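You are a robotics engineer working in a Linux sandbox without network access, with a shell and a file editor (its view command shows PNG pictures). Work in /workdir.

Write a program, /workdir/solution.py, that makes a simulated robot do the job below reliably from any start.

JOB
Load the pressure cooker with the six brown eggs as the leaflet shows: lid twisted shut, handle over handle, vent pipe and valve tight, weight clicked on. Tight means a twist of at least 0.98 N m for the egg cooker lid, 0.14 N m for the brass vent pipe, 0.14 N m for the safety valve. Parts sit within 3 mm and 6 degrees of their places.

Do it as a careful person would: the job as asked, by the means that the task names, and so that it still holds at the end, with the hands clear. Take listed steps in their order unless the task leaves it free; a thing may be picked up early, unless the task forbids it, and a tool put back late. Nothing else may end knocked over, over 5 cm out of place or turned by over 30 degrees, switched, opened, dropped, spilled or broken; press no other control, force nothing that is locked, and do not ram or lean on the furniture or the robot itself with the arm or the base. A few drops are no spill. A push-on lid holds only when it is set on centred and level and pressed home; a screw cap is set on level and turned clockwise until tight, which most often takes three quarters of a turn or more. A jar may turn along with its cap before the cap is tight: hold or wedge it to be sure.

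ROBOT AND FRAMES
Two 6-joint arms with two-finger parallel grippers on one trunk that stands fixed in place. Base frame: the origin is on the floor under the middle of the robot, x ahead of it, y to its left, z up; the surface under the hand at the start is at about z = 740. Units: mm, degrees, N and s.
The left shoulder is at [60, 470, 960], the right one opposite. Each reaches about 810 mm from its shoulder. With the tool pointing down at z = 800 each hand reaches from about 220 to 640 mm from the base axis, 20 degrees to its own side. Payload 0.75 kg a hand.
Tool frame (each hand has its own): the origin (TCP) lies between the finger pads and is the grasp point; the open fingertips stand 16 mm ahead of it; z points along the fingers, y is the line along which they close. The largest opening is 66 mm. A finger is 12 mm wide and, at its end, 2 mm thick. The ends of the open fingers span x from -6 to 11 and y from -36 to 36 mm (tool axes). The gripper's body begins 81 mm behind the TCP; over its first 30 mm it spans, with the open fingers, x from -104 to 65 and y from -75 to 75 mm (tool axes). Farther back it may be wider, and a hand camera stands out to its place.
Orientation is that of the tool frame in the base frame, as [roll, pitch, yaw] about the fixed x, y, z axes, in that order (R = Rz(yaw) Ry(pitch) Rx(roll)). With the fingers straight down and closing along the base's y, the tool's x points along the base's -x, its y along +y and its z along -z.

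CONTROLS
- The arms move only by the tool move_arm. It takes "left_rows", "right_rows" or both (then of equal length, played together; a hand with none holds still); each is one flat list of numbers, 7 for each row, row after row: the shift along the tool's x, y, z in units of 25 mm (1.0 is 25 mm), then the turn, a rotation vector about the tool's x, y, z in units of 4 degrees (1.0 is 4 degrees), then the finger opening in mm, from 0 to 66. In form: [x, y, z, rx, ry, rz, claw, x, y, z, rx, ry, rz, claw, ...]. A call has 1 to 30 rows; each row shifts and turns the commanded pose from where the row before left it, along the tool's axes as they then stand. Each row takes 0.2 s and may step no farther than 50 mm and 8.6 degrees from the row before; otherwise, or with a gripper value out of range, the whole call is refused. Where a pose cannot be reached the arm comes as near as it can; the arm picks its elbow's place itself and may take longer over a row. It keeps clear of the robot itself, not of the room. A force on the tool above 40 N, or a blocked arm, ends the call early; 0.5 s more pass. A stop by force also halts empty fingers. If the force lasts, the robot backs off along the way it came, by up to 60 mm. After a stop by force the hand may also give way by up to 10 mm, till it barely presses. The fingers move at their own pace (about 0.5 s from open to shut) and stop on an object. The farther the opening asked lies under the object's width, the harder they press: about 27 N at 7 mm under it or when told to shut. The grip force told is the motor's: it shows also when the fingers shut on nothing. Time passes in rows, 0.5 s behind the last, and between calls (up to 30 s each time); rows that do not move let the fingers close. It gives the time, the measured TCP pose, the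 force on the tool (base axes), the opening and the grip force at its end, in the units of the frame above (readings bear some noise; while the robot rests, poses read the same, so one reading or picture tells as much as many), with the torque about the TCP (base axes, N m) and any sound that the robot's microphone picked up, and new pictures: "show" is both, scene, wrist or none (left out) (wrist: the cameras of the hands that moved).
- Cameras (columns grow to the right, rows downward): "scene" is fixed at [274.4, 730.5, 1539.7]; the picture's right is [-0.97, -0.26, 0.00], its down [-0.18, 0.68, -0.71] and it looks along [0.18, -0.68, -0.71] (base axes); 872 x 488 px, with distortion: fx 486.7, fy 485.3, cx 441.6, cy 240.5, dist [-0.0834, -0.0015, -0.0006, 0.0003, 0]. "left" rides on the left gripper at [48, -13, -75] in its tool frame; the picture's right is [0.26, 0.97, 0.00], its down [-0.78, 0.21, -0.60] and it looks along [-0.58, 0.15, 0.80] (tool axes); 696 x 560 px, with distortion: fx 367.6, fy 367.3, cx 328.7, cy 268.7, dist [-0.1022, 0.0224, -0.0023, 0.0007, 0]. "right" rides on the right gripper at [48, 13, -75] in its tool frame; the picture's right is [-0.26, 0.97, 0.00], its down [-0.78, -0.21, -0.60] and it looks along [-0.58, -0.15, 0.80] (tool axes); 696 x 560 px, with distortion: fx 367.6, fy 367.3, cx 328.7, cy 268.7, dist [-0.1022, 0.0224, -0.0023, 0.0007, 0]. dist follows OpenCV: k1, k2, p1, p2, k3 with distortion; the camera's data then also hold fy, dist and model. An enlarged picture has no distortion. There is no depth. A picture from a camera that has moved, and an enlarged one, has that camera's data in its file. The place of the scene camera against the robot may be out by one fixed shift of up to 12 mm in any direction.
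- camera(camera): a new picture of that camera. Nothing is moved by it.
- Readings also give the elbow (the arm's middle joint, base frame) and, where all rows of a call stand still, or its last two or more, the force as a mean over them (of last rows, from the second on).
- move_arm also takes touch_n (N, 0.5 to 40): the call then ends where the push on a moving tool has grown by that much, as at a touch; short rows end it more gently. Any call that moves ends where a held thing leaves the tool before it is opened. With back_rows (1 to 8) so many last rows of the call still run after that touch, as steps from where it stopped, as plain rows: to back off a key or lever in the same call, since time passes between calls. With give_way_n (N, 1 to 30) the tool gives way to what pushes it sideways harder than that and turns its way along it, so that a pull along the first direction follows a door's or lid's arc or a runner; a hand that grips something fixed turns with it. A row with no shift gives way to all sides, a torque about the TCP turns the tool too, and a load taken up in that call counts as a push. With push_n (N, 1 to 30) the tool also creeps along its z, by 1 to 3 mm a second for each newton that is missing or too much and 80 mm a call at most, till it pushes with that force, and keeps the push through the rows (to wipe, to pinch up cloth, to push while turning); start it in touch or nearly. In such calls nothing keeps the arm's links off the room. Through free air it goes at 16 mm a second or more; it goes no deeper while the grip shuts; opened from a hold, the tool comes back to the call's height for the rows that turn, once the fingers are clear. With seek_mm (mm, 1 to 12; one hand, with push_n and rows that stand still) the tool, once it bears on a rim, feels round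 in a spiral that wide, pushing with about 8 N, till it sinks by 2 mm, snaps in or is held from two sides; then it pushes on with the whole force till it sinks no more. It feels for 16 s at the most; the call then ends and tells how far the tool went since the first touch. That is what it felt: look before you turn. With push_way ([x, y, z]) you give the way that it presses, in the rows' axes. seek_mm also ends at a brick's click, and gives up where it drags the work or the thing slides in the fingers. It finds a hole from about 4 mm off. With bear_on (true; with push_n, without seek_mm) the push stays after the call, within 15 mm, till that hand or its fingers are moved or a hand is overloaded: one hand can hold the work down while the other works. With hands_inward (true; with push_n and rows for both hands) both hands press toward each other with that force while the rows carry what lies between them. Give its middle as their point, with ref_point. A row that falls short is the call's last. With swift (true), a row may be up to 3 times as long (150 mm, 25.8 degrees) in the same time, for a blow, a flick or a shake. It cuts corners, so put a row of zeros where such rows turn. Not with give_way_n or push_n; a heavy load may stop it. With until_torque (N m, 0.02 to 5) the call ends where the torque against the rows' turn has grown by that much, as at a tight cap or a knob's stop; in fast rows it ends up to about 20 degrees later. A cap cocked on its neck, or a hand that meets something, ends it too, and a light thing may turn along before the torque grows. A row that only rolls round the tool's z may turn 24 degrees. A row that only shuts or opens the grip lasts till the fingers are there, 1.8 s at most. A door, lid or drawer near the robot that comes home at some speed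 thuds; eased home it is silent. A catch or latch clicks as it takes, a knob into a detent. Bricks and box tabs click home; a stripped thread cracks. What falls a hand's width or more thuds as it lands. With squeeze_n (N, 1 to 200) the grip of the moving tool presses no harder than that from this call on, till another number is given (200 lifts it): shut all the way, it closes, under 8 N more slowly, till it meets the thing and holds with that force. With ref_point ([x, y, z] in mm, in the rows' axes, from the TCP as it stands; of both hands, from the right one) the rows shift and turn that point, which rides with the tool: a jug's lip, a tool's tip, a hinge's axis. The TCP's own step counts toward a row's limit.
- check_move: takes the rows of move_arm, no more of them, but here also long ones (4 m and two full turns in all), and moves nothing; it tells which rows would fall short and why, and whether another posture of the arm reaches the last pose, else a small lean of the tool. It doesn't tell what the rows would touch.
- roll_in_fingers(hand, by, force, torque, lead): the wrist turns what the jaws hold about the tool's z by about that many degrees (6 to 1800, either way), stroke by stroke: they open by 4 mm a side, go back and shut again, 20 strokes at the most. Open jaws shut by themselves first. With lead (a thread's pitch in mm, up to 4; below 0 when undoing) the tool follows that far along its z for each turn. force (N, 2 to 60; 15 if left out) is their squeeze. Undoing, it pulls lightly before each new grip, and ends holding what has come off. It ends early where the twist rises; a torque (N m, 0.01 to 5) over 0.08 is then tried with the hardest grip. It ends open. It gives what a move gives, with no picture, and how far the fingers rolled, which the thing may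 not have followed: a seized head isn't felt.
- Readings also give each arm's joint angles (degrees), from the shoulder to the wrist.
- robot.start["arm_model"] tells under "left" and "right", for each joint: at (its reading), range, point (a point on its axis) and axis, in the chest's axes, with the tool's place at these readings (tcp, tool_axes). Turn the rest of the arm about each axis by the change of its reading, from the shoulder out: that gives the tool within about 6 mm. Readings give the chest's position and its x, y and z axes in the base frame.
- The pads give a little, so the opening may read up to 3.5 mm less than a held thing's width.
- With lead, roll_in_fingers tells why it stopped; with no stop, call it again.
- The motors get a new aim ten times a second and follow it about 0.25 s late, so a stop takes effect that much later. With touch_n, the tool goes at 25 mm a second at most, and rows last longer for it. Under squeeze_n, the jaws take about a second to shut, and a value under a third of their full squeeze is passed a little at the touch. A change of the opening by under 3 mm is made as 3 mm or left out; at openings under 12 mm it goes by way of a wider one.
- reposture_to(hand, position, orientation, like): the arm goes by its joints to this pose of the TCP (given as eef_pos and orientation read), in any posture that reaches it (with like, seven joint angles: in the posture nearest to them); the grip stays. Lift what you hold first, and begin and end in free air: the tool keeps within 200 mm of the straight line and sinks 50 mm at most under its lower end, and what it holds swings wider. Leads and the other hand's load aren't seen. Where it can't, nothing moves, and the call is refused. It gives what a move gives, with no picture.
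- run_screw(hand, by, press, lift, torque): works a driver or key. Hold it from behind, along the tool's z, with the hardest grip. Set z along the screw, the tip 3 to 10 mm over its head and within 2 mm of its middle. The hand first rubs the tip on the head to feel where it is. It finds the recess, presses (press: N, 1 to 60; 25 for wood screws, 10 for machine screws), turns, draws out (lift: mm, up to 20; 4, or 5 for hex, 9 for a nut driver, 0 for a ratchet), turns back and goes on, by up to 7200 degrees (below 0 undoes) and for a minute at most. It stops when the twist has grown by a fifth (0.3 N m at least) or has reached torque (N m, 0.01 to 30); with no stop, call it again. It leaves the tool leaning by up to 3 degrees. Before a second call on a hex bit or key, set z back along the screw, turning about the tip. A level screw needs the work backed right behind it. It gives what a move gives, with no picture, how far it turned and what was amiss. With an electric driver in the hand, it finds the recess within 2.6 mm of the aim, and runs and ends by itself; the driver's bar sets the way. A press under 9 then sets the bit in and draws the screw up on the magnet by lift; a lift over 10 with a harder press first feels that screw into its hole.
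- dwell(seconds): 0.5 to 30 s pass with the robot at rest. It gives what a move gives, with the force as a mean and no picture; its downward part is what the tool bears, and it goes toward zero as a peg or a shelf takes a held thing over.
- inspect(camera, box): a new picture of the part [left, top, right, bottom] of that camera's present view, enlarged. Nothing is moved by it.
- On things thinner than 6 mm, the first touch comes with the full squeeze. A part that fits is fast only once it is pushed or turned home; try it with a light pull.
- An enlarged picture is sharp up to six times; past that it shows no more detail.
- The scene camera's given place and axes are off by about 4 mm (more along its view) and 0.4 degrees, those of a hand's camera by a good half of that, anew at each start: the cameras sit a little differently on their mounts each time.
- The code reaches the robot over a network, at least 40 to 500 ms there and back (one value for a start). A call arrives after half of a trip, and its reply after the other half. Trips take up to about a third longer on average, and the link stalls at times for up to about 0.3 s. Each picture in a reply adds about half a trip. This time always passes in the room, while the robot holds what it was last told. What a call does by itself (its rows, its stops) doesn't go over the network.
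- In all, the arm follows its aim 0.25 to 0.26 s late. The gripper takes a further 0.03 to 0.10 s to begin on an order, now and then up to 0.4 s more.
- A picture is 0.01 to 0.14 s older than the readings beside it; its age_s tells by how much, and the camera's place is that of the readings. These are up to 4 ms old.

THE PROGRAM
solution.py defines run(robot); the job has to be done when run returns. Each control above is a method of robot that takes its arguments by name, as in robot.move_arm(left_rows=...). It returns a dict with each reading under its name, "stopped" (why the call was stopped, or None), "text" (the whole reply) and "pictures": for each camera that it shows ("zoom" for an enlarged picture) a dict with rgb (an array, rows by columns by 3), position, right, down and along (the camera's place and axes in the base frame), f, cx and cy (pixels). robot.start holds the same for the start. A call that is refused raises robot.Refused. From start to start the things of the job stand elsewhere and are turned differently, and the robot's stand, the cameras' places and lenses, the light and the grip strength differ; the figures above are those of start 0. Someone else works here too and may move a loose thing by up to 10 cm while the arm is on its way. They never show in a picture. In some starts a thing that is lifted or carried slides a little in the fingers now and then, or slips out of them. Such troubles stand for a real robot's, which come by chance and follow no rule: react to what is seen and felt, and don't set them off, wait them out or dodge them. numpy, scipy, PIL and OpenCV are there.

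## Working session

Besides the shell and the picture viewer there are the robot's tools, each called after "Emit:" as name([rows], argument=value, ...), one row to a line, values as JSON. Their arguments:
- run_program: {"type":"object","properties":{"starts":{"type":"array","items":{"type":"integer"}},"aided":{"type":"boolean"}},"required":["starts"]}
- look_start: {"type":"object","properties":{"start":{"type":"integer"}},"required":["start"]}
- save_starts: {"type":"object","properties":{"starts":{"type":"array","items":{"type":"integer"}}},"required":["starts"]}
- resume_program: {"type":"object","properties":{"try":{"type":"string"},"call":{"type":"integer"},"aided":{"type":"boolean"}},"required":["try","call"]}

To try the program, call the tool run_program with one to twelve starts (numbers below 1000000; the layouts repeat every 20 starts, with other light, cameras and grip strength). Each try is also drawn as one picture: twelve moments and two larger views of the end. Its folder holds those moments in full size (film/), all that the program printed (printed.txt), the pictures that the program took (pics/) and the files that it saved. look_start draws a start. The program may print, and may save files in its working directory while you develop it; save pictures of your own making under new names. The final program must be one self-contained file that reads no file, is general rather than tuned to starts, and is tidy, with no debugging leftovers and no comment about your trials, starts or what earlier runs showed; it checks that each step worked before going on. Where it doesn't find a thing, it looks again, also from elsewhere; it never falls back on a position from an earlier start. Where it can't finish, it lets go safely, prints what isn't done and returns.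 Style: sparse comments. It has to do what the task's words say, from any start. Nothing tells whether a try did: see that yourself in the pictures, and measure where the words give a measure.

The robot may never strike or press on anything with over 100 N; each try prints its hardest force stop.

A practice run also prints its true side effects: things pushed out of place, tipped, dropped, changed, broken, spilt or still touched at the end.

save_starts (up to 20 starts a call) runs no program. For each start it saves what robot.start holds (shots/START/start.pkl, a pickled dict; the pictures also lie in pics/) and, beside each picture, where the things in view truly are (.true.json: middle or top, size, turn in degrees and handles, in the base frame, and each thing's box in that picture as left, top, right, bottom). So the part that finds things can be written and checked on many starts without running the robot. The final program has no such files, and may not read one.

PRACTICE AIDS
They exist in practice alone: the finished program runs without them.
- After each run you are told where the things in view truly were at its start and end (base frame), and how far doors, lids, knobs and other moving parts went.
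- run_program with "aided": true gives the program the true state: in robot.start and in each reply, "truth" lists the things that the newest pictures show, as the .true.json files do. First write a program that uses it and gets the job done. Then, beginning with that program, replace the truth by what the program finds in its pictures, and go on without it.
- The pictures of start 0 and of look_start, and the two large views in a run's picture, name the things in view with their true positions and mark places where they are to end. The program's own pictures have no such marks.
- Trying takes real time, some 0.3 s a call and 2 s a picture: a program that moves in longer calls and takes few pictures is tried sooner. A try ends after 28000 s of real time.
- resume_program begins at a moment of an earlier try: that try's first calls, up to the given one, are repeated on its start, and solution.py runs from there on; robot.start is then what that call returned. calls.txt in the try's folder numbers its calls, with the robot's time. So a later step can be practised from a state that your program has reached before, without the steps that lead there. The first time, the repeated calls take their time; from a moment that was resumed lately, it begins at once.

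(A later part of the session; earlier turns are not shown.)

```bash
cd /workdir; cat dbg.py; cat sliptest3.py; cat res.sh; cat build.py
```

```text
"""development hooks: logging, drawing, checkpoints"""
import sys, os, io, time, pickle, numpy as np, cv2
sys.path.insert(0,'/workdir')
import core
from core import *
np.set_printoptions(suppress=True,precision=1,linewidth=220)
SHAPES=['POT','RACK','LID','EGG','PIPE','VALVE','WEIGHT','STAND']
class D: notes=True; jl=[]; n=0; calls=0; im=None; cell=None; verbose=True; robot=None; truth={}; draw=True; save=True; out='.'; lines=[]
class Pk(pickle.Pickler):
    def persistent_id(s,o):
        if isinstance(o,(Spy,Fake)): return ('robot',)
        if isinstance(o,Picture): return ('none',)
        if isinstance(o,list):
            for n in SHAPES:
                if o is getattr(core,n): return ('shape',n)
        if isinstance(o,Solid):
            for n in SHAPES:
                for i,p in enumerate(getattr(core,n)):
                    if o is p: return ('piece',n,i)
class Un(pickle.Unpickler):
    def persistent_load(s,p):
        if p[0]=='robot': return D.robot
        if p[0]=='none': return None
        return getattr(core,p[1]) if p[0]=='shape' else getattr(core,p[1])[min(p[2],len(getattr(core,p[1]))-1)]
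def dump(o,f):
    with open(f,'wb') as h: Pk(h).dump(o)
def load(f):
    with open(f,'rb') as h: return Un(h).load()
def true_pose(t):
    n=t['name']; c=np.array(t['centre'],float); a=t['yaw']+270; z=t['foot_top_z'][0]
    if 'pot' in n: return 'pot',np.r_[(c-48.5*heading(a))[:2],z],a
    if 'lid' in n: return 'lid',np.r_[(c-58.5*heading(a))[:2],z],a
    if 'rack' in n: return 'rack',np.r_[c[:2],z],t['yaw']
    if 'egg' in n: return 'egg',c,0
    if 'pipe' in n: return 'vent pipe',np.r_[c[:2],z+8],t['yaw']
    if 'valve' in n: return 'safety valve',np.r_[c[:2],z+8],t['yaw']
    if 'weight' in n: return 'weight',np.r_[c[:2],z],0
    return None,None,None
class Fake:
    def __init__(s,reply): s.reply=reply
    def camera(s,**k): return s.reply
class Spy:
    def __init__(s,robot): s.r=robot; s.start=robot.start; s.Refused=robot.Refused
    def __getattr__(s,name):
        f=getattr(s.r,name)
        def call(**k):
            r=f(**k); D.calls+=1
            extra=[l for l in r.get('text','').split('\n') if l and not l.startswith(('left_','right_','chest','clock','stops so far')) and 'joints allow a turn' not in l]
            if name!='camera' and (extra or r.get('stopped')): print(f'   [{D.calls}] {name}',{a:b for a,b in k.items() if 'rows' not in a},'|',r.get('stopped'),'|',' / '.join(extra)[:400])
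            if name=='camera' and k['camera']!='scene':
                flush(); D.n+=1; D.last=r
                if D.save: dump((D.cell,k['camera'],r),f'look{D.n:03d}.pkl')
                print(f'  look {D.n} [{D.calls}] {k["camera"]} at',getattr(D.cell,k['camera']).place)
            if name=='inspect' and D.cell.view is not None and 'Arm.enlargement' in str(sys._getframe(1).f_code.co_qualname):
                flush(); D.n+=1; dump((D.cell,k['camera'],r),f'look{D.n:03d}.pkl'); print(f'  look {D.n} [{D.calls}] zoom {k}')
            if 'truth' in r: D.truth=r['truth']
            return r
        return call
def flush():
    if D.im is not None: cv2.imwrite(f'{D.out}/look{D.n:03d}.jpg',D.im,[1,88])
    D.im=None
    if D.lines and D.verbose: print('     '+'; '.join(D.lines))
    D.lines=[]
def report(w,kind,arm,thing,pic,fit,ok):
    if D.im is None and D.draw: D.im=cv2.resize(pic.rgb[:,:,::-1],None,fx=1.5,fy=1.5,interpolation=cv2.INTER_CUBIC)
    if not fit.count or thing.name=='fingers' and ok and fit.surprise<1: return
    seen,match=fit_last[id(fit)] if id(fit) in fit_last else w.last
    px=(pic.pixels(seen)+.5)*1.5-.5
    if D.draw and (ok or kind=='track'):
        for p,m in zip(px,match): cv2.circle(D.im,tuple(np.rint(p*4).astype(int)),5,((0,255,0) if m else (255,0,0)) if ok else (0,0,255),-1,cv2.LINE_AA,2)
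        cv2.putText(D.im,f'{thing.name[:5]} {fit.share:.2f}/{fit.surprise:.0f}',tuple(np.clip(px.mean(0),10,1100).astype(int)),0,.45,(255,255,0) if ok else (0,0,255),1,cv2.LINE_AA)
    st=w.state; w.state=fit.state; p=thing.local if thing.carried else thing.pose; w.state=st
    txt=f'{"" if kind=="track" else "S:"}{"" if ok else "NO "}{thing.name} {fit.share:.2f}/{fit.surprise:.0f}/{fit.count}'
    if thing.name!='fingers' and (not thing.name.startswith('egg') or kind!='track' or thing.carried): txt+=f' {p[:3,3]}'+(f' {bearing(p[:3,0])%thing.period:.1f}' if thing.period else '')+(f' t{tilt(p):.1f}' if tilt(p)>.6 else '')
    if kind=='tumbled': txt+=f' axis {p[:3,2].round(2).tolist()} merits {sorted([round(float(m),2) for m,_ in w.fitted])[::-1][:5]}'
    if ok or kind!='search' or fit.share>.35: D.lines.append(txt)
fit_last={}
_fit=World.fit
def fit(w,*a,**k):
    r=_fit(w,*a,**k)
    if len(fit_last)>50: 
        for key in list(fit_last)[:30]: del fit_last[key]
    if r.count: fit_last[id(r)]=w.last
    return r
World.fit=fit; World.report=report
def status(c,truth=None):
    flush()
    T=[true_pose(t) for t in (truth or [])]
    for t in c.world.present():
        line=f'   {t.name:13s}{t.place} yaw {t.yaw%(t.period or 360):.1f} tilt {tilt(t.pose):.1f}'
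        m=[(norm(p-t.place),p,a) for n,p,a in T if n and t.name.startswith(n)]
        if m: _,p,a=min(m,key=lambda x:x[0]); line+=f'  err {t.place-p}'+(f' {wrap(t.yaw-a,t.period):.1f}' if t.period else '')
        print(line)
    for a in(c.left,c.right): print('  ',a.side,'off',c.world.state[a.offset].round(2).tolist(),'sd',np.sqrt(np.diag(c.world.cover)[a.offset]).round(2).tolist(),'seat',c.world.state[a.seat])
_follow=Arm.follow
def follow(a,path,touch=None,**k):
    flush(); q0=a.q.copy(); d0=a.drift.copy()
    try: return _follow(a,path,touch,**k)
    finally:
        cmd=a.solve(a.command,a.q)
        if cmd is not None:
            D.jl.append(dict(n=D.calls,side=a.side,q0=q0,q=a.q.copy(),path=np.array(path),cmd=cmd,slack=a.slack.copy(),drift=d0,F=a.force,M=a.moment,load=a.load and a.load.name,touch=touch,J=a.forward(a.q)[1]))
        print(f'   [{D.calls}] {a.side[0]} n{len(path)} at {a.place} lag {getattr(a,"lag",0)} F {a.force} M {a.moment.round(2).tolist()} gap {a.gap}'+('' if touch is None else f' supp {a.support:.1f}'))
Arm.follow=follow
_fingers=Arm.fingers
def fingers(a,o,*r,**k):
    flush(); _fingers(a,o,*r,**k); print(f'   [{D.calls}] {a.side[0]} fingers {o} {k} gap {a.gap} force {a.reply[a.side+"_gripper_force"]} at {a.place}')
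Arm.fingers=fingers
OUT=sys.stdout
def say(*a): print(*a); print(*a,file=OUT)
def truth(c,names=None):
    r=D.robot.camera(camera='scene'); flush()
    for t in r.get('truth',[]):
        n,p,a=true_pose(t)
        if n and (not names or n in names): print('   TRUTH',n,p,a%360,'tilt',t['tilt'],t['foot_top_z'],{k:v for k,v in t.items() if k not in('name','centre','size','yaw','tilt','foot_top_z','box')})
def note(c,tag,thing):
    flush(); line=f'   NOTE {tag}: {thing.name} est {thing.place} yaw {thing.yaw%360:.1f} tilt {tilt(thing.pose):.1f} {np.degrees(thing.pose[:2,2])}'
    if D.truth and D.notes:
        r=D.robot.camera(camera='scene'); T=[(norm(p-thing.place),p,a,t) for t in r['truth'] for n,p,a in [true_pose(t)] if n and thing.name.startswith(n)]
        if T: _,p,a,t=min(T,key=lambda x:x[0]); line+=f' | true {p} yaw {a%360:.0f} tilt {t["tilt"]} z {t["foot_top_z"]} '+str({k:v for k,v in t.items() if k not in('name','centre','size','yaw','tilt','foot_top_z','box')} or '')
    print(line)
Cell.note=note
def main(robot,f,cls,resume=None):
    import contextlib,traceback
    global OUT; OUT=sys.stdout
    with open('log.txt','w') as h, contextlib.redirect_stdout(h):
        t=time.time()
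        try: f(begin(robot,cls,resume))
        except Exception: flush(); say(traceback.format_exc()[-700:])
        pickle.dump(D.jl,open('jl.pkl','wb')); D.jl=[]
        flush(); say(f'calls {D.calls} looks {D.n} cpu {time.process_time():.0f} wall {time.time()-t:.0f}')
def begin(robot,cls=None,resume=None):
    D.robot=Spy(robot); D.truth=robot.start.get('truth'); D.n=0; D.calls=0; D.im=None; D.lines=[]
    if resume and 'look' in resume: D.cell=load(resume)[0]; D.n=int(resume[-7:-4])
    elif resume: D.cell,D.calls,D.n=load(resume)
    else: D.cell=cls(D.robot)
    return D.cell
def check(name):
    flush(); dump((D.cell,D.calls,D.n),f'ck_{name}.pkl'); print(f'== checkpoint {name} call {D.calls}')
def zoom(c,arm,place,half,name):
    r=D.robot.r.camera(camera=arm.side)['pictures'][arm.side] if not hasattr(D,'cam'+arm.side) else getattr(D,'cam'+arm.side)
    if not hasattr(D,'cam'+arm.side): D.calls+=1; setattr(D,'cam'+arm.side,r)
    p=apply(inverse(arm.camera),place); K=np.array([[r['f'],0,r['cx']],[0,r['fy'],r['cy']],[0,0,1]])
    u,v=cv2.projectPoints(p[None],np.zeros(3),np.zeros(3),K,np.array(r['dist'],float))[0].ravel(); h=half*r['f']/p[2]
    box=[int(max(0,u-h)),int(max(0,v-h)),int(min(695,u+h)),int(min(559,v+h))]
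    z=D.robot.inspect(camera=arm.side,box=box); pic=z['pictures']['zoom']
    cv2.imwrite(f'zoom_{name}.png',pic['rgb'][:,:,::-1]); dump((c,arm.side,z),f'zoom_{name}.pkl')
_roll=Arm.roll
def roll(a,deg,*r,**k):
    flush(); q=a.q[5]; ok=_roll(a,deg,*r,**k); cmd=a.solve(a.command,a.q)
    print(f'   [{D.calls}] roll {deg:.0f} {r} {k} ok {ok} turned {q-a.q[5]:.1f} q5 {a.q[5]:.1f} lag5 {cmd[5]-a.q[5]:.2f} M {a.moment.round(2).tolist()} F {a.force} gap {a.gap} grip {a.reply[a.side+"_gripper_force"]} at {a.place} t {a.reply["clock"]}')
    return ok
Arm.roll=roll

def mark(c,steps):
    c.done+=1; check(f'{c.done:02d}'); say(f'step {c.done} done at t={c.left.reply["clock"]:.0f}/{c.right.reply["clock"]:.0f} attempt {c.attempt}') if c.attempt or not steps else None
Job.mark=mark; Job.done=0; Job.upto=None
def loud(*a,**k):
    flush(); print(*a,**k)
    if sys.stdout is not OUT: print(f'[{D.calls}]',*a,**k,file=OUT)
core.print=loud
def upgrade(c):
    c.world.arms=[c.left,c.right]; c.world.__dict__.setdefault("dice",np.random.default_rng(0))
    for t in c.world.things:
        if t.name in("pot","lid","rack"): t.solids=[p for p in t.shape if isinstance(p,Solid)]
    return c
_load=load
def load(f):
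    o=_load(f); upgrade(o[0] if isinstance(o,tuple) else o); return o
def opened(c,a,o): flush(); print(f'   [{D.calls}] {a.side[0]} fingers {o} {{}} gap {a.gap} force 0 at {a.place}')
Cell.opened=opened
import sys; sys.path.insert(0,'/workdir')
from dbg import *
class Slip:
    def __init__(s,r,plan): s.r=r; s.start=r.start; s.Refused=r.Refused; s.plan=plan; s.count=0; s.last=None
    def __getattr__(s,n): return getattr(s.r,n)
    def move_arm(s,**k):
        side='left' if 'left_rows' in k else 'right'; c=D.cell; arm=getattr(c,side); key=arm.load and c.parts.index(arm.load)
        if key in s.plan:
            if s.last is not arm.load: s.count=0; s.last=arm.load
            rows=k[side+'_rows']; n=len(rows)//7
            if s.count+n>=s.plan[key]:
                m=max(1,s.plan.pop(key)-s.count); rows=rows[:7*m]; rows[-1]=min(66,arm.gap+8)
                s.r.move_arm(**{side+'_rows':rows+[0,0,0,0,0,0,rows[-1]]}); r=dict(s.r.move_arm(**{side+'_rows':[0,0,0,0,0,0,rows[-1]]*2})); D.calls+=2
                t=s.r.camera(camera='scene')['truth']
                r['stopped']='test drop'; arm.held_gap=99
                say(f'[{D.calls}] DROP {arm.load.name} {key} at {r[side+"_eef_pos"]}',[(x['centre'],x['tilt']) for x in t if arm.load.name.split()[-1] in x['name'] and (x['tilt']>3 or 'brown' not in x['name'])]); return r
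            s.count+=n
        return s.r.move_arm(**k)
def run(robot):
    rng=np.random.default_rng(int(abs(robot.start['left_eef_pos'][0])*10+abs(robot.start['right_eef_pos'][2])*10))
    plan={9+int(rng.integers(0,3)):int(rng.integers(6,42))}
    if rng.random()<.5: plan[1]=int(rng.integers(6,40))
    here=np.array(robot.start['pictures']['left']['position'])
    if min(norm(here-k) for k in [[238, 31, 1135], [301, 39, 1075], [304, 13, 1074], [233, 61, 1148], [237, 32, 1135], [294, 76, 1076]])>1.5: plan={2:int(rng.integers(15,28))}; Job.upto=3
    else: Job.upto=11 if 1 in plan else None
    main(Slip(robot,plan),Job.work,Job)
#!/bin/bash
# res.sh RUN CK [job expr] : makes solution.py resume from a checkpoint
cat > solution.py <<F
import sys; sys.path.insert(0,'/workdir')
from dbg import *
def run(robot): main(robot,${3:-Job.work},Job,'/workdir/runs/$1/ck_$2.pkl')
F
python3 -c "
from dbg import *
print('call',load('/workdir/runs/$1/ck_$2.pkl')[1])"
import glob,sys
s=''.join(open(f).read() for f in sorted(glob.glob('/workdir/src/*.py')))
open('/workdir/core.py','w').write(s)
open('/workdir/final.py','w').write(''.join(l for l in s.splitlines(True) if not l.rstrip().endswith('# dev')))
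```

```bash
cd /workdir; d=runs/065_start71; ls $d | head -8; find $d -name log.txt; f=$(find $d -name log.txt); awk '/slipped out/{p=1} p' $f | cut -c1-200 | sed -n 1,135p
```

```text
calls.txt
ck_01.pkl
film
film.png
jl.pkl
log.txt
look001.jpg
look001.pkl
runs/065_start71/log.txt
Again: the rack slipped out
   [62] r fingers 36 {} gap 36.0 force 0.1 at [ 520.3 -219.   961.5]
   [63] r n5 at [ 518.3 -219.7 1007.5] lag [ 2.1  0.7 -7.8 -0.7  1.1  0.3] F [-12.1  -7.9  -4.6] M [0.01, -0.05, 0.12] gap 36.0
   [64] r n10 at [ 254.4 -401.3 1062.2] lag [ 5.8  1.3 -2.6 -0.4  0.9 -0.2] F [3.4 2.1 3.8] M [0.07, -0.06, -0.01] gap 66.0
   [66] l fingers 66 {} gap 66.0 force 0.0 at [ 365.3  168.6 1019.1]
   [67] l n13 at [ 257.9  402.3 1060.7] lag [ 2.  -2.  -0.6  0.4  0.2  0.2] F [ 4.8 -0.9  2.4] M [-0.08, -0.05, -0.08] gap 66.0
   [68] r n9 at [ 474.5 -243.1 1000.8] lag [-0.  -0.5  9.4  0.5 -0.7  0.2] F [-10.1  -4.7  -2.4] M [0.0, -0.06, -0.11] gap 66.0
  look 16 [69] right at [ 474.5 -243.1 1000.8]
     pot 0.53/0/104 [ 437.8 -107.7  751.9] 216.9; egg 0.78/0/39; S:rack 0.90/0/241 [ 526.2 -228.2  803.7] 19.2 t41.1 axis [0.15, -0.64, 0.75] merits [0.9, 0.9, 0.37, 0.36, 0.31]
   NOTE found: rack est [ 526.2 -228.2  803.7] yaw 19.2 tilt 41.1 [  8.4 -36.7] | true [ 543. -251.  729.] yaw 256 tilt 41 z [729.0, 947.0] 
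   [71] r n9 at [ 261.6 -400.6 1063.2] lag [-1.7  0.5 -3.4 -0.3  0.3 -0.1] F [4.2 1.9 3.6] M [-0.02, -0.1, 0.09] gap 66.0
   [72] r n11 at [ 552.7 -338.4  930. ] lag [ 1.   1.9  5.   0.1 -1.   0.6] F [-10.3   0.7  -0.7] M [-0.12, 0.01, -0.13] gap 66.0
   [73] r n1 at [ 554.6 -336.1  932.6] lag [-0.7 -0.4  0.6 -0.4 -0.2 -0. ] F [-6.6  0.7 -0.6] M [-0.12, 0.06, 0.0] gap 66.0
  look 17 [74] right at [ 554.6 -336.1  932.6]
     pot 0.68/0/44 [ 437.7 -107.7  751.9] 216.9; rack 0.97/1/208 [ 526.1 -228.2  804.2] 19.3 t41.1
   [75] r n3 at [ 545.3 -307.1  903.1] lag [ 2.9 -3.8  0.3  0.1 -0.1 -0.3] F [ 2.  -0.1  2.7] M [0.04, 0.05, -0.01] gap 37.1
  look 18 [76] right at [ 545.3 -307.1  903.1]
     NO lid 0.48/1/25 [546.  264.8 752.1] 214.4; pot 0.51/0/45 [ 437.9 -107.7  751.9] 216.9; rack 0.95/1/210 [ 526.1 -228.1  804.1] 19.3 t41.2
   [77] r n7 at [ 541.4 -282.8  895.5] lag [ 0.3  0.8  0.8  0.4 -0.1  0.1] F [ 1.8 -2.   3.6] M [-0.1, -0.01, 0.18] gap 37.1 supp 0.6
   [78] r n2 at [ 543.8 -282.   895.8] lag [-2.2  0.2 -6.4 -0.7  0.7  0.3] F [ 0.8 -1.9  7.1] M [-0.17, 0.17, 0.06] gap 36.7 supp 4.1
   [79] r n4 at [ 545.6 -282.3  938.3] lag [-1.9  0.4  7.6  0.3 -0.6  0.3] F [ 0.9  0.  -3.9] M [0.06, -0.13, 0.0] gap 37.1
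   [80] r n2 at [ 554.6 -339.7  933.9] lag [-0.4  3.4 -0.5 -0.5 -0.2  0.2] F [-11.6  -0.4  -1.6] M [0.05, -0.01, -0.13] gap 66.0
  look 19 [81] right at [ 554.6 -339.7  933.9]
     pot 0.62/0/42 [ 437.9 -107.7  751.9] 216.9; rack 0.97/1/209 [ 526.4 -227.3  804.1] 19.6 t41.2
   [82] r n3 at [ 547.5 -308.8  904.3] lag [ 1.6 -1.1 -1.  -0.   0.2 -0.2] F [ 1.7 -0.3  2.8] M [-0.13, 0.1, 0.0] gap 37.1
  look 20 [83] right at [ 547.5 -308.8  904.3]
     NO lid 0.49/1/29 [546.  264.7 752.1] 214.4; NO pot 0.44/0/44 [ 437.9 -107.7  751.9] 216.9; rack 0.95/1/208 [ 526.3 -227.4  804.1] 19.7 t41.1
   [84] r n8 at [ 543.1 -280.8  896.4] lag [-0.8 -0.4  1.   0.1 -0.3  0.1] F [ 3.  -1.1  3.6] M [-0.12, 0.0, 0.19] gap 37.1 supp 0.6
   [85] r n2 at [ 545.6 -280.1  896.4] lag [-3.3 -0.9 -6.3 -0.5  0.6  0.3] F [ 6.1 -1.   8. ] M [-0.13, 0.16, 0.05] gap 36.4 supp 5.0
   [86] r n4 at [ 547.4 -279.9  946.6] lag [-1.7 -0.3 -0.2  0.3  0.1  0. ] F [-0.3 -0.8 -3.7] M [0.03, -0.11, -0.01] gap 37.1
   [87] r n2 at [ 555.6 -334.5  932.9] lag [-0.  -0.8  0.5 -0.2  0.2  0.2] F [-11.5  -0.5  -0.9] M [0.02, -0.03, -0.12] gap 66.0
  look 21 [88] right at [ 555.6 -334.5  932.9]
     pot 0.61/0/43 [ 437.9 -107.7  751.9] 216.9; rack 0.97/1/208 [ 526.2 -226.9  804.1] 19.7 t41.1
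   [89] r n3 at [ 549.2 -307.8  903.8] lag [ 0.2 -1.6 -0.4 -0.2 -0.  -0.4] F [ 1.6 -0.5  3.7] M [-0.08, 0.1, -0.01] gap 37.1
  look 22 [90] right at [ 549.2 -307.8  903.8]
     lid 0.51/1/29 [546.  264.7 752.1] 214.4; pot 0.54/0/46 [ 437.9 -107.9  751.9] 216.9; rack 0.95/0/208 [ 526.3 -227.   804.1] 19.8 t41.1
   [91] r n8 at [ 542.1 -281.9  896.9] lag [ 0.3  1.4 -0.  -0.   0.2 -0.1] F [12.9  0.4 -1.7] M [-0.07, -0.04, 0.18] gap 37.1 supp -4.7
   [92] r n2 at [ 543.2 -281.6  895.3] lag [-0.7  1.1 -5.4 -0.2  0.4  0.4] F [-3.6 -1.5  8.6] M [-0.19, 0.04, 0.0] gap 36.7 supp 5.6
   [93] r n4 at [ 541.8 -282.6  945.2] lag [ 1.3  1.1  0.1  0.2 -0.1  0.2] F [-0.7 -0.4 -3.4] M [0.06, -0.09, -0.01] gap 37.1
   [94] r n2 at [ 555.8 -334.4  932.8] lag [-0.1 -0.3  0.7  0.   0.1  0.2] F [-11.4   0.8  -0.5] M [0.08, 0.0, -0.15] gap 66.0
  look 23 [95] right at [ 555.8 -334.4  932.8]
     pot 0.67/0/42 [ 437.9 -107.9  751.9] 216.9; rack 0.97/0/208 [ 526.1 -227.   804.1] 19.7 t41.1
   [96] r n3 at [ 549.  -309.1  904.6] lag [ 0.3 -0.3 -1.2 -0.  -0.1 -0.4] F [ 2.7 -0.1  2.8] M [-0.09, 0.15, -0.02] gap 37.1
  look 24 [97] right at [ 549.  -309.1  904.6]
     lid 0.50/1/30 [546.  264.6 752.1] 214.4; NO pot 0.40/0/47 [ 437.9 -108.   751.9] 216.9; rack 0.94/1/210 [ 526.1 -227.   804.1] 19.8 t41.1
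   [98] r n8 at [ 543.4 -281.5  897.1] lag [-1.1  0.9  0.3 -0.1  0.  -0.3] F [11.9  1.1 -1.5] M [-0.07, 0.01, 0.14] gap 37.1 supp -4.5
   [99] r n2 at [ 544.8 -281.2  895.5] lag [-2.5  0.8 -5.2 -0.7  0.5  0.5] F [ 3.  -1.   6.4] M [-0.1, 0.03, -0.03] gap 36.4 supp 3.4
   [100] r n4 at [ 545.5 -281.2  944.9] lag [-0.7  0.1  0.6  0.1 -0.   0.3] F [ 0.  -0.9 -3.9] M [0.06, -0.13, -0.01] gap 37.1
   [101] r n2 at [ 557.2 -336.2  933.8] lag [-1.5  1.4 -0.2 -0.1 -0.1  0.2] F [-13.1   0.4  -0.6] M [0.05, -0.01, -0.16] gap 66.0
  look 25 [102] right at [ 557.2 -336.2  933.8]
     pot 0.65/0/45 [ 437.9 -108.   751.9] 216.9; rack 0.96/0/205 [ 526.1 -226.7  804.1] 19.7 t41.1
   [103] r n3 at [ 548.6 -306.9  903.2] lag [ 0.7 -2.1  0.2 -0.1 -0.1 -0.1] F [ 1.9 -0.5  2.4] M [-0.1, 0.12, 0.04] gap 37.1
  look 26 [104] right at [ 548.6 -306.9  903.2]
     NO lid 0.48/1/27 [545.9 264.6 752.2] 214.4; NO pot 0.36/1/44 [ 437.9 -108.   751.9] 216.9; rack 0.96/1/209 [ 526.  -226.6  804.1] 19.8 t41.1
   [105] r n8 at [ 541.3 -281.9  896.3] lag [ 1.   1.8  0.1  0.1 -0.   0.2] F [12.1  1.  -2. ] M [-0.04, 0.03, 0.13] gap 37.1 supp -5.0
   [106] r n2 at [ 542.6 -281.   895.3] lag [-0.4  0.9 -5.8 -0.3  0.5  0.2] F [-9.6 -2.8  7. ] M [-0.19, 0.16, 0.04] gap 36.7 supp 4.0
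   [107] r n4 at [ 542.7 -281.6  945.3] lag [-0.   0.6  0.   0.2  0.  -0.1] F [ 0.1 -0.7 -4.4] M [0.09, -0.11, -0.03] gap 37.1
Again: the hand does not get to the rack
   [109] r fingers 53.1 {} gap 53.0 force 0.0 at [ 542.  -281.7  945.9]
   [110] r n7 at [ 541.8 -282.7 1000.8] lag [ 0.2  1.  -0.8  0.3  0.1  0.4] F [-0.6 -0.1 -3.9] M [0.1, -0.12, -0.01] gap 53.0
   [111] r n10 at [ 259.3 -399.3 1066. ] lag [ 0.8 -0.7 -6.3 -0.9  1.1 -0.6] F [ 4.7 -0.8  2.9] M [0.07, -0.05, 0.1] gap 66.0
   [113] l fingers 66 {} gap 66.0 force 0.0 at [ 256.4  404.3 1060.2]
   [114] r n11 at [ 552.6 -332.6  930.6] lag [ 3.1 -1.9  4.9  0.3 -0.8 -0.2] F [-11.8  -0.3  -0.8] M [-0.11, 0.02, -0.12] gap 66.0
   [115] r n1 at [ 558.2 -334.   934.9] lag [-2.5 -0.3 -1.5 -0.2  0.1  0.2] F [-11.6   0.7  -1.8] M [-0.11, -0.02, -0.09] gap 66.0
  look 27 [116] right at [ 558.2 -334.   934.9]
     pot 0.67/0/43 [ 437.9 -108.   751.9] 216.9; rack 0.97/0/202 [ 525.8 -226.6  804.1] 19.7 t41.1
   [117] r n3 at [ 549.  -307.3  902.4] lag [ 0.2 -1.6  1.   0.1 -0.2  0.1] F [1.6 0.8 3. ] M [0.01, 0.12, -0.04] gap 37.1
  look 28 [118] right at [ 549.  -307.3  902.4]
     NO lid 0.43/0/29 [546.  264.6 752.1] 214.4; NO pot 0.42/0/44 [ 437.9 -108.   751.9] 216.9; rack 0.95/1/208 [ 525.9 -226.5  804.1] 19.8 t41.1
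   [119] r n8 at [ 543.5 -283.4  893.3] lag [-1.3  3.4  2.4  0.  -0.3  0.4] F [11.2  1.1  0.8] M [-0.13, 0.0, 0.17] gap 37.1 supp -2.2
   [120] r n2 at [ 544.2 -282.4  893. ] lag [-1.9  2.5 -3.9 -0.3  0.2  0.6] F [ 6.5 -2.3  7.3] M [-0.17, 0.19, 0.01] gap 36.4 supp 4.3
   [121] r n4 at [ 543.5 -279.6  937.5] lag [ 0.7 -2.9  5.6 -0.1 -0.5 -0.5] F [-1.2 -0.3 -4.6] M [0.07, -0.09, -0.01] gap 37.1
   [122] r n2 at [ 556.9 -335.7  933.1] lag [-1.2  1.5  0.4 -0.1 -0.1  0.6] F [-12.2   0.3  -0.5] M [0.04, 0.01, -0.17] gap 66.0
  look 29 [123] right at [ 556.9 -335.7  933.1]
     pot 0.60/0/44 [ 437.9 -108.   751.9] 216.9; rack 0.96/0/204 [ 525.9 -225.6  804.1] 19.8 t41.1
   [124] r n3 at [ 545.3 -305.8  903.6] lag [ 4.1 -2.1 -0.2  0.1 -0.3 -0.6] F [ 4.5 -0.9  2. ] M [-0.11, 0.12, -0.04] gap 37.1
  look 30 [125] right at [ 545.3 -305.8  903.6]
     NO lid 0.41/1/26 [545.9 264.5 752.2] 214.4; pot 0.54/1/44 [ 437.9 -108.   751.9] 216.9; rack 0.95/1/214 [ 525.7 -225.5  804. ] 19.8 t41.1
   [126] r n7 at [ 542.3 -280.4  895.4] lag [-0.2  1.4  1.2  0.3 -0.1  0.1] F [ 1.9 -1.   2.5] M [-0.1, 0.02, 0.16] gap 37.1 supp -0.5
   [127] r n2 at [ 543.5 -279.4  895.1] lag [-1.3  0.3 -5.4 -0.1  0.3  0.1] F [ 1.1 -1.6  6.5] M [-0.17, 0.15, 0.06] gap 36.7 supp 3.5
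   [128] r n4 at [ 543.7 -278.8  944.2] lag [-0.2 -0.6  0.9  0.2  0.1 -0.1] F [-0.3 -0.4 -4.9] M [0.06, -0.13, -0.04] gap 37.1
   [129] r n2 at [ 555.5 -334.9  934.5] lag [ 0.1  1.8 -1.  -0.1  0.2  0.1] F [-12.1   0.    0.1] M [0.08, 0.0, -0.13] gap 66.0
  look 31 [130] right at [ 555.5 -334.9  934.5]
     pot 0.69/0/42 [ 437.9 -108.   751.9] 216.9; rack 0.95/0/210 [ 525.6 -224.5  804. ] 19.7 t41.1
   [131] r n3 at [ 548.2 -304.2  904.1] lag [ 0.8 -2.6 -0.8 -0.3  0.  -0.5] F [2.  0.4 2.7] M [-0.09, 0.09, 0.01] gap 37.1
  look 32 [132] right at [ 548.2 -304.2  904.1]
     lid 0.50/1/30 [545.9 264.5 752.2] 214.4; pot 0.57/0/45 [ 437.8 -108.1  751.9] 216.9; rack 0.94/0/210 [ 525.5 -224.5  804. ] 19.8 t41.1
   [133] r n7 at [ 543.6 -278.8  897.5] lag [-1.7  0.8 -0.3 -0.1 -0.   0.1] F [12.7  0.8 -1.3] M [-0.09, 0.01, 0.15] gap 37.1 supp -4.3
   [134] r n2 at [ 544.4 -278.7  895.6] lag [-2.5  0.8 -5.6 -0.5  0.4  0.5] F [ 5.7 -1.   7.4] M [-0.15, 0.03, -0.02] gap 36.4 supp 4.4
   [135] r n4 at [ 544.9 -277.5  946. ] lag [-0.5 -1.2 -0.4  0.2  0.1  0.2] F [ 0.4  0.  -4.3] M [0.07, -0.13, -0.02] gap 37.1
   [136] r n2 at [ 555.1 -332.6  933.5] lag [ 0.3  0.4 -0.   0.1 -0.1  0.4] F [-12.2  -0.3  -0.7] M [0.08, 0.05, -0.14] gap 66.0
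  look 33 [137] right at [ 555.1 -332.6  933.5]
     pot 0.62/0/42 [ 437.8 -108.1  751.9] 216.9; rack 0.94/0/208 [ 525.4 -224.4  804. ] 19.6 t41.1
   [138] r n3 at [ 548.3 -306.1  903.5] lag [ 0.3 -0.7 -0.1 -0.2 -0.1 -0.6] F [2.2 0.6 1.7] M [-0.09, 0.09, -0.01] gap 37.1
  look 34 [139] right at [ 548.3 -306.1  903.5]
     NO lid 0.44/1/28 [545.9 264.4 752.2] 214.4; NO pot 0.47/0/43 [ 437.8 -108.2  751.9] 216.9; rack 0.94/0/209 [ 525.3 -224.3  804. ] 19.7 t41.1
   [140] r n8 at [ 542.  -278.5  896.1] lag [-0.5  0.6  0.6 -0.   0.1 -0.1] F [11.3  0.2 -2.9] M [-0.05, 0.01, 0.17] gap 37.1 supp -5.9
   [141] r n2 at [ 543.1 -278.4  895.5] lag [-1.5  0.6 -5.9 -0.5  0.3  0.3] F [ 1.9 -1.1  7.9] M [-0.16, 0.09, -0.05] gap 36.7 supp 4.9
   [142] r n4 at [ 542.5 -279.1  945.1] lag [0.6 0.7 0.4 0.3 0.1 0.3] F [-0.8 -0.3 -4.2] M [0.08, -0.15, -0.01] gap 37.1
   [143] r n2 at [ 553.9 -333.1  933.5] lag [ 1.   1.1  0.  -0.5  0.   0.2] F [-11.5   0.   -0.9] M [0.05, -0.01, -0.17] gap 66.0
  look 35 [144] right at [ 553.9 -333.1  933.5]
     pot 0.65/0/45 [ 437.8 -108.1  751.9] 216.9; rack 0.97/1/210 [ 525.1 -224.3  804. ] 19.3 t41.1
   [145] r n3 at [ 548.3 -306.6  903.6] lag [-0.5 -0.2 -0.2 -0.1  0.  -0.4] F [ 1.1 -0.3  2.3] M [-0.1, 0.09, 0.02] gap 37.1
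  look 36 [146] right at [ 548.3 -306.6  903.6]
     NO lid 0.47/1/30 [545.9 264.4 752.2] 214.4; pot 0.53/0/43 [ 437.8 -108.1  751.9] 216.9; rack 0.95/1/208 [ 525.  -224.2  804. ] 19.3 t41.1
   [147] r n8 at [ 541.5 -278.   896.5] lag [-0.6  0.   0.2  0.3 -0.1 -0. ] F [12.2  0.5 -1.7] M [-0.03, 0.0, 0.14] gap 37.1 supp -4.7
   [148] r n2 at [ 543.3 -277.6  895.9] lag [-2.4 -0.2 -6.2 -0.4  0.6  0.3] F [ 3.5 -1.3  7.5] M [-0.16, 0.12, 0.02] gap 36.7 supp 4.5
   [149] r n4 at [ 544.7 -278.1  946.6] lag [-1.3  0.5 -0.8  0.3  0.1  0.3] F [-0.6 -0.3 -4. ] M [0.03, -0.13, 0.0] gap 37.1
Again: the hand does not get to the rack
   [151] r fingers 53.1 {} gap 53.0 force 0.0 at [ 544.4 -277.7  947.1]
   [152] r n7 at [ 544.  -277.5 1003.8] lag [ 0.4 -0.2 -3.9 -0.2  0.5 -0.4] F [-4.6 -0.5 -3.9] M [0.02, -0.11, -0.02] gap 53.0
   [153] r n10 at [ 257.9 -400.  1062.4] lag [ 2.   0.  -2.7 -0.8  0.9 -0.5] F [3.5 0.5 2.7] M [0.08, -0.03, 0.09] gap 66.0
   [155] l fingers 66 {} gap 66.0 force 0.1 at [ 257.   404.3 1060.7]
   [156] r n11 at [ 550.8 -330.6  930.6] lag [ 3.1 -1.6  4.8  0.4 -1.  -0.1] F [-11.4   0.4  -0.1] M [-0.09, -0.01, -0.14] gap 66.0
   [157] r n1 at [ 555.2 -331.2  934.4] lag [-1.3 -0.9 -1.  -0.2 -0.1 -0.1] F [-12.    0.2  -0.4] M [-0.08, 0.01, -0.11] gap 66.0
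  look 37 [158] right at [ 555.2 -331.2  934.4]
     pot 0.63/0/43 [ 437.8 -108.2  751.9] 216.9; rack 0.97/0/209 [ 525.  -223.8  804. ] 19.7 t41.1
   [159] r n3 at [ 548.  -305.3  902.8] lag [ 0.2 -0.8  0.6 -0.1 -0.1 -0.2] F [ 2.5 -0.3  3. ] M [-0.08, 0.12, 0.0] gap 37.1
  look 38 [160] right at [ 548.  -305.3  902.8]
     lid 0.50/1/28 [545.9 264.4 752.2] 214.4; pot 0.50/0/44 [ 437.7 -108.2  751.8] 216.9; rack 0.95/1/207 [ 525.1 -223.9  804. ] 19.7 t41.0
   [161] r n8 at [ 541.3 -277.2  892.6] lag [ 0.  -0.2  3.7  0.2 -0.5  0.2] F [ 9.4  0.8 -2. ] M [-0.09, -0.02, 0.15] gap 37.1 supp -5.0
   [162] r n1 at [ 541.5 -277.2  888.8] lag [-0.2 -0.3  0.7  0.2  0.2  0. ] F [6.4 0.8 1. ] M [-0.04, 0.1, 0.0] gap 37.1 supp -2.0
   [163] r n2 at [ 540.3 -277.   880.7] lag [ 1.  -0.5  2.2  0.1  0.1 -0.2] F [2.2 0.5 2.6] M [-0.11, 0.11, 0.04] gap 37.1 supp -0.4
   [164] r n2 at [ 539.7 -277.7  875.5] lag [ 1.6  0.2  0.7 -0.  -0.3 -0.2] F [-4.6  0.   1.3] M [-0.07, 0.08, -0.05] gap 37.1 supp -1.7
   [165] r n2 at [ 541.1 -278.3  869.2] lag [ 0.2  0.8  0.2  0.2 -0.1  0.2] F [1.4 0.2 3.6] M [-0.07, 0.13, -0.01] gap 37.1 supp 0.6
   [166] r fingers 0 {'squeeze_n': 200} gap 0.0 force 26.3 at [ 540.8 -277.6  867.9]
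   [167] r fingers 0 {} gap 0.0 force 25.8 at [ 540.7 -277.6  867.7]
Again: the grip on the rack missed
   [169] r fingers 36 {} gap 36.0 force 0.1 at [ 540.9 -277.4  867.8]
   [170] r n8 at [ 541.9 -278.2  923.5] lag [-1.   0.8  4.4  0.3 -0.5  0.5] F [ 0.5 -0.8 -4.9] M [0.07, -0.13, -0.02] gap 36.0
   [171] r n4 at [ 542.8 -278.6  980.2] lag [-0.9  0.3 -0.2 -0.3  0.2 -0.4] F [-0.9 -0.5 -4. ] M [0.07, -0.08, 0.02] gap 66.0
   [172] r n10 at [ 257.4 -401.2 1065. ] lag [ 2.6  1.2 -5.3 -0.5  1.  -0.4] F [4.1 0.1 3.5] M [0.08, -0.09, 0.1] gap 66.0
   [174] l fingers 66 {} gap 66.0 force 0.0 at [ 257.   404.3 1060.8]
   [175] r n11 at [ 552.4 -329.7  929.6] lag [ 2.3 -2.   5.7  0.3 -0.9  0.3] F [-12.    0.3  -0.8] M [-0.13, -0.02, -0.08] gap 66.0
   [176] r n1 at [ 555.2 -331.6  932.9] lag [-0.5 -0.   0.6 -0.2 -0.2  0.2] F [-10.    0.5  -1.5] M [-0.11, -0.01, -0.09] gap 66.0
```

```bash
cd /workdir; cat runs/065_start73/printed.txt | cut -c1-200; awk '/slipped out/{p=1} p' runs/065_start73/log.txt | cut -c1-210 | grep -v "^   \[.*\] l " | sed -n 1,48p; cat ed.py
```

```text
[60] DROP rack 2 at [543.9, -232.7, 957.2] [([557.0, -261.0, 839.0], 40)]
[61] Again: the rack slipped out
[132] Stopped: the rack cannot be found. Not done: the rack into the pot, egg 1 into the rack
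calls 137 looks 40 cpu 29 wall 240
Again: the rack slipped out
   [63] r fingers 36 {} gap 35.9 force 0.1 at [ 539.4 -229.9  957.8]
   [64] r n6 at [ 538.1 -230.7 1013.3] lag [  1.3   0.7 -13.3  -0.6   1.2  -0.1] F [-13.1  -6.9  -3.7] M [0.07, -0.04, 0.08] gap 35.9
   [65] r n11 at [ 256.8 -401.2 1061.2] lag [ 3.3  1.  -1.3 -0.1  0.9  0.2] F [3.  2.8 2.2] M [-0.05, -0.1, -0.1] gap 66.0
   [69] r n9 at [ 489.8 -253.6 1002.6] lag [ 1.6 -0.6  7.4  0.2 -0.6 -0.1] F [-7.9 -4.5 -3.4] M [-0.04, -0.07, -0.12] gap 66.0
  look 16 [70] right at [ 489.8 -253.6 1002.6]
     pot 0.68/1/84 [ 441.4 -112.5  751.8] 224.8; egg 0.82/0/33; S:rack 0.86/0/233 [ 538.7 -233.6  803.5] 34.5 t40.2 axis [0.32, -0.56, 0.76] merits [0.86, 0.86, 0.35, 0.31, 0.27]
   NOTE found: rack est [ 538.7 -233.6  803.5] yaw 334.5 tilt 40.2 [ 18.1 -32.2] | true [ 557. -261.  726.] yaw 260 tilt 40 z [726.0, 951.0] 
   [72] r n9 at [ 259.2 -398.4 1062.1] lag [ 0.7 -1.7 -2.3 -0.1  0.1 -0.4] F [4.1 2.2 2.6] M [-0.04, -0.08, 0.09] gap 66.0
   [73] r n11 at [ 579.  -337.7  930.3] lag [-0.3  3.2  4.6 -0.1  0.  -0.4] F [-11.2  -0.1  -0.4] M [-0.1, -0.02, -0.05] gap 66.0
   [74] r n1 at [ 581.1 -336.2  931.9] lag [-2.4  1.8  3.  -0.3 -0.4  0.6] F [ 5.6 -0.4 -2. ] M [0.07, -0.01, 0.06] gap 66.0
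  look 17 [75] right at [ 581.1 -336.2  931.9]
     pot 0.76/0/31 [ 441.4 -112.6  751.9] 224.8; rack 0.96/1/177 [ 538.7 -233.4  804.1] 34.6 t40.2
   [76] r n3 at [ 573.7 -308.   905. ] lag [ 0.5 -1.2 -0.4 -0.1 -0.  -0.1] F [ 1.8 -0.4  2. ] M [-0.05, 0.06, -0.01] gap 36.9
  look 18 [77] right at [ 573.7 -308.   905. ]
     lid 0.64/0/55 [540.4 272.5 752.1] 215.7; pot 0.77/0/29 [ 441.4 -112.3  751.9] 224.8; rack 0.94/0/200 [ 538.7 -233.1  804.2] 34.7 t40.2
   [78] r n8 at [ 569.5 -281.5  897.4] lag [-0.7  0.8  0.7  0.  -0.1  0.4] F [ 9.  -0.3  0.4] M [-0.07, 0.02, 0.12] gap 36.9 supp -2.2
   [79] r n2 at [ 570.8 -281.   897.1] lag [-2.   0.2 -6.  -0.2  0.5  0.2] F [ 0.1 -1.6  8.1] M [-0.15, 0.08, 0.04] gap 36.7 supp 5.5
   [80] r n4 at [ 571.8 -280.9  945.1] lag [-0.9 -0.   2.  -0.  -0.1 -0.3] F [-0.1 -0.7 -4.4] M [0.04, -0.11, -0.04] gap 36.9
   [81] r n2 at [ 579.3 -337.7  935.7] lag [-0.4  3.8 -0.2 -0.1  0.3  0.6] F [-10.3   0.5   0. ] M [0.06, -0.01, -0.13] gap 66.0
  look 19 [82] right at [ 579.3 -337.7  935.7]
     pot 0.79/0/32 [ 441.5 -112.3  751.9] 224.8; rack 0.97/3/178 [ 539.2 -232.9  804.2] 35.1 t40.2
   [83] r n3 at [ 573.9 -305.6  902.7] lag [ 1.7 -2.6  2.1 -0.  -0.3 -0.3] F [ 1.  -0.8  2.9] M [-0.07, 0.09, 0.04] gap 36.9
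  look 20 [84] right at [ 573.9 -305.6  902.7]
     lid 0.67/0/58 [540.4 272.5 752.1] 215.7; pot 0.79/0/32 [ 441.4 -112.4  751.9] 224.8; rack 0.93/3/195 [ 538.9 -232.8  804.1] 35.1 t40.2
   [85] r n7 at [ 570.3 -280.   898.7] lag [-0.5  0.  -2.4  0.  -0.4  0.1] F [ 5.1 -0.1 -1.3] M [-0.08, -0.01, 0.1] gap 36.9 supp -3.9
   [86] r n3 at [ 573.3 -279.6  897.3] lag [-3.5 -0.3 -7.6 -0.3  0.6  0.4] F [ 6.1 -1.3  9.6] M [-0.15, 0.12, 0.03] gap 36.4 supp 7.0
   [87] r n4 at [ 573.3 -279.3  946.5] lag [-0.  -0.3  0.7  0.2  0.1  0. ] F [-0.1 -0.1 -3.5] M [0.07, -0.13, -0.02] gap 36.9
   [88] r n2 at [ 580.6 -335.8  935.9] lag [ 0.1  3.  -0.3 -0.2  0.1  0.4] F [-11.3   0.1   0.2] M [0.09, 0.02, -0.14] gap 66.0
  look 21 [89] right at [ 580.6 -335.8  935.9]
     pot 0.82/0/32 [ 441.4 -112.4  751.9] 224.8; rack 0.97/8/180 [ 539.2 -232.8  804.1] 35.7 t40.2
   [90] r n3 at [ 576.6 -305.4  904.8] lag [ 0.3 -2.  -0.1  0.   0.1 -0.3] F [0.7 0.  2.4] M [0.07, 0.04, 0.02] gap 36.9
  look 22 [91] right at [ 576.6 -305.4  904.8]
     lid 0.71/0/59 [540.3 272.3 752.1] 215.8; pot 0.76/0/31 [ 441.4 -112.5  751.9] 224.8; rack 0.95/6/198 [ 539.2 -232.7  804. ] 35.6 t40.2
   [92] r n7 at [ 571.3 -280.2  897.6] lag [-0.4  0.9  0.2  0.1 -0.2 -0.1] F [13.4  1.1 -2. ] M [-0.07, -0.03, 0.12] gap 36.9 supp -4.6
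   [93] r n2 at [ 574.1 -279.1  897.4] lag [-3.2 -0.2 -6.6 -0.5  0.7  0.3] F [ 0.7 -1.6  6.1] M [-0.15, 0.09, 0.0] gap 36.9 supp 3.5
   [94] r n4 at [ 574.5 -279.3  945.9] lag [-0.4  0.2  1.4  0.1 -0.2  0.2] F [ 0.9 -0.8 -3.6] M [0.09, -0.1, -0.03] gap 36.9
   [95] r n2 at [ 581.  -332.   934.3] lag [ 1.7  0.1  1.3 -0.1  0.   0.1] F [-12.6  -0.6   0.4] M [0.04, 0.02, -0.14] gap 66.0
  look 23 [96] right at [ 581.  -332.   934.3]
     pot 0.78/0/34 [ 441.4 -112.6  751.9] 224.8; NO rack 0.24/10/203 [ 551.2 -236.2  804. ] 34.8 t40.1
   [97] r n1 at [ 581.7 -332.1  936.8] lag [-0.7  0.1 -1.5 -0.1  0.2 -0.3] F [-8.1 -0.3 -1.7] M [0.09, 0.01, 0.06] gap 66.0
   [98] r n7 at [ 495.5 -251.4 1013.3] lag [-1.1 -3.5 -3.2 -0.3  0.  -0.2] F [10.8  5.   2.9] M [0.01, 0.09, 0.05] gap 66.0
  look 24 [99] right at [ 495.5 -251.4 1013.3]
     pot 0.90/1/54 [ 441.3 -112.5  751.9] 224.8; NO rack 0.20/3/223 [ 544.1 -228.4  804.1] 36.6 t40.2
   [100] r n12 at [ 544.  -280.1 1011.4] lag [ 0.6 -2.1 -1.3  0.4  0.   0.2] F [-10.9  -4.1  -3.4] M [0.05, 0.01, -0.09] gap 66.0
  look 25 [101] right at [ 544.  -280.1 1011.4]
     pot 0.88/2/115 [ 441.3 -112.6  751.9] 224.9; NO rack 0.21/6/238 [ 547.1 -236.7  804.2] 37.4 t40.2; egg 0.89/1/90; egg 0.92/1/86
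   [102] r n24 at [ 505.  -199.9 1009.8] lag [-2.1  1.8  0.3 -0.1 -0.   0. ] F [-11.2  -6.6  -3.6] M [0.07, -0.05, 0.06] gap 66.0
def sub(p,*pairs):
    p='/workdir/src/'+p; s=open(p).read()
    for a,b in zip(pairs[::2],pairs[1::2]):
        assert s.count(a)==1,(p,a,s.count(a)); s=s.replace(a,b)
    open(p,'w').write(s)
def part(p,a,b):
    s=open('/workdir/src/'+p).read(); return s[s.index(a):s.index(b)]
```

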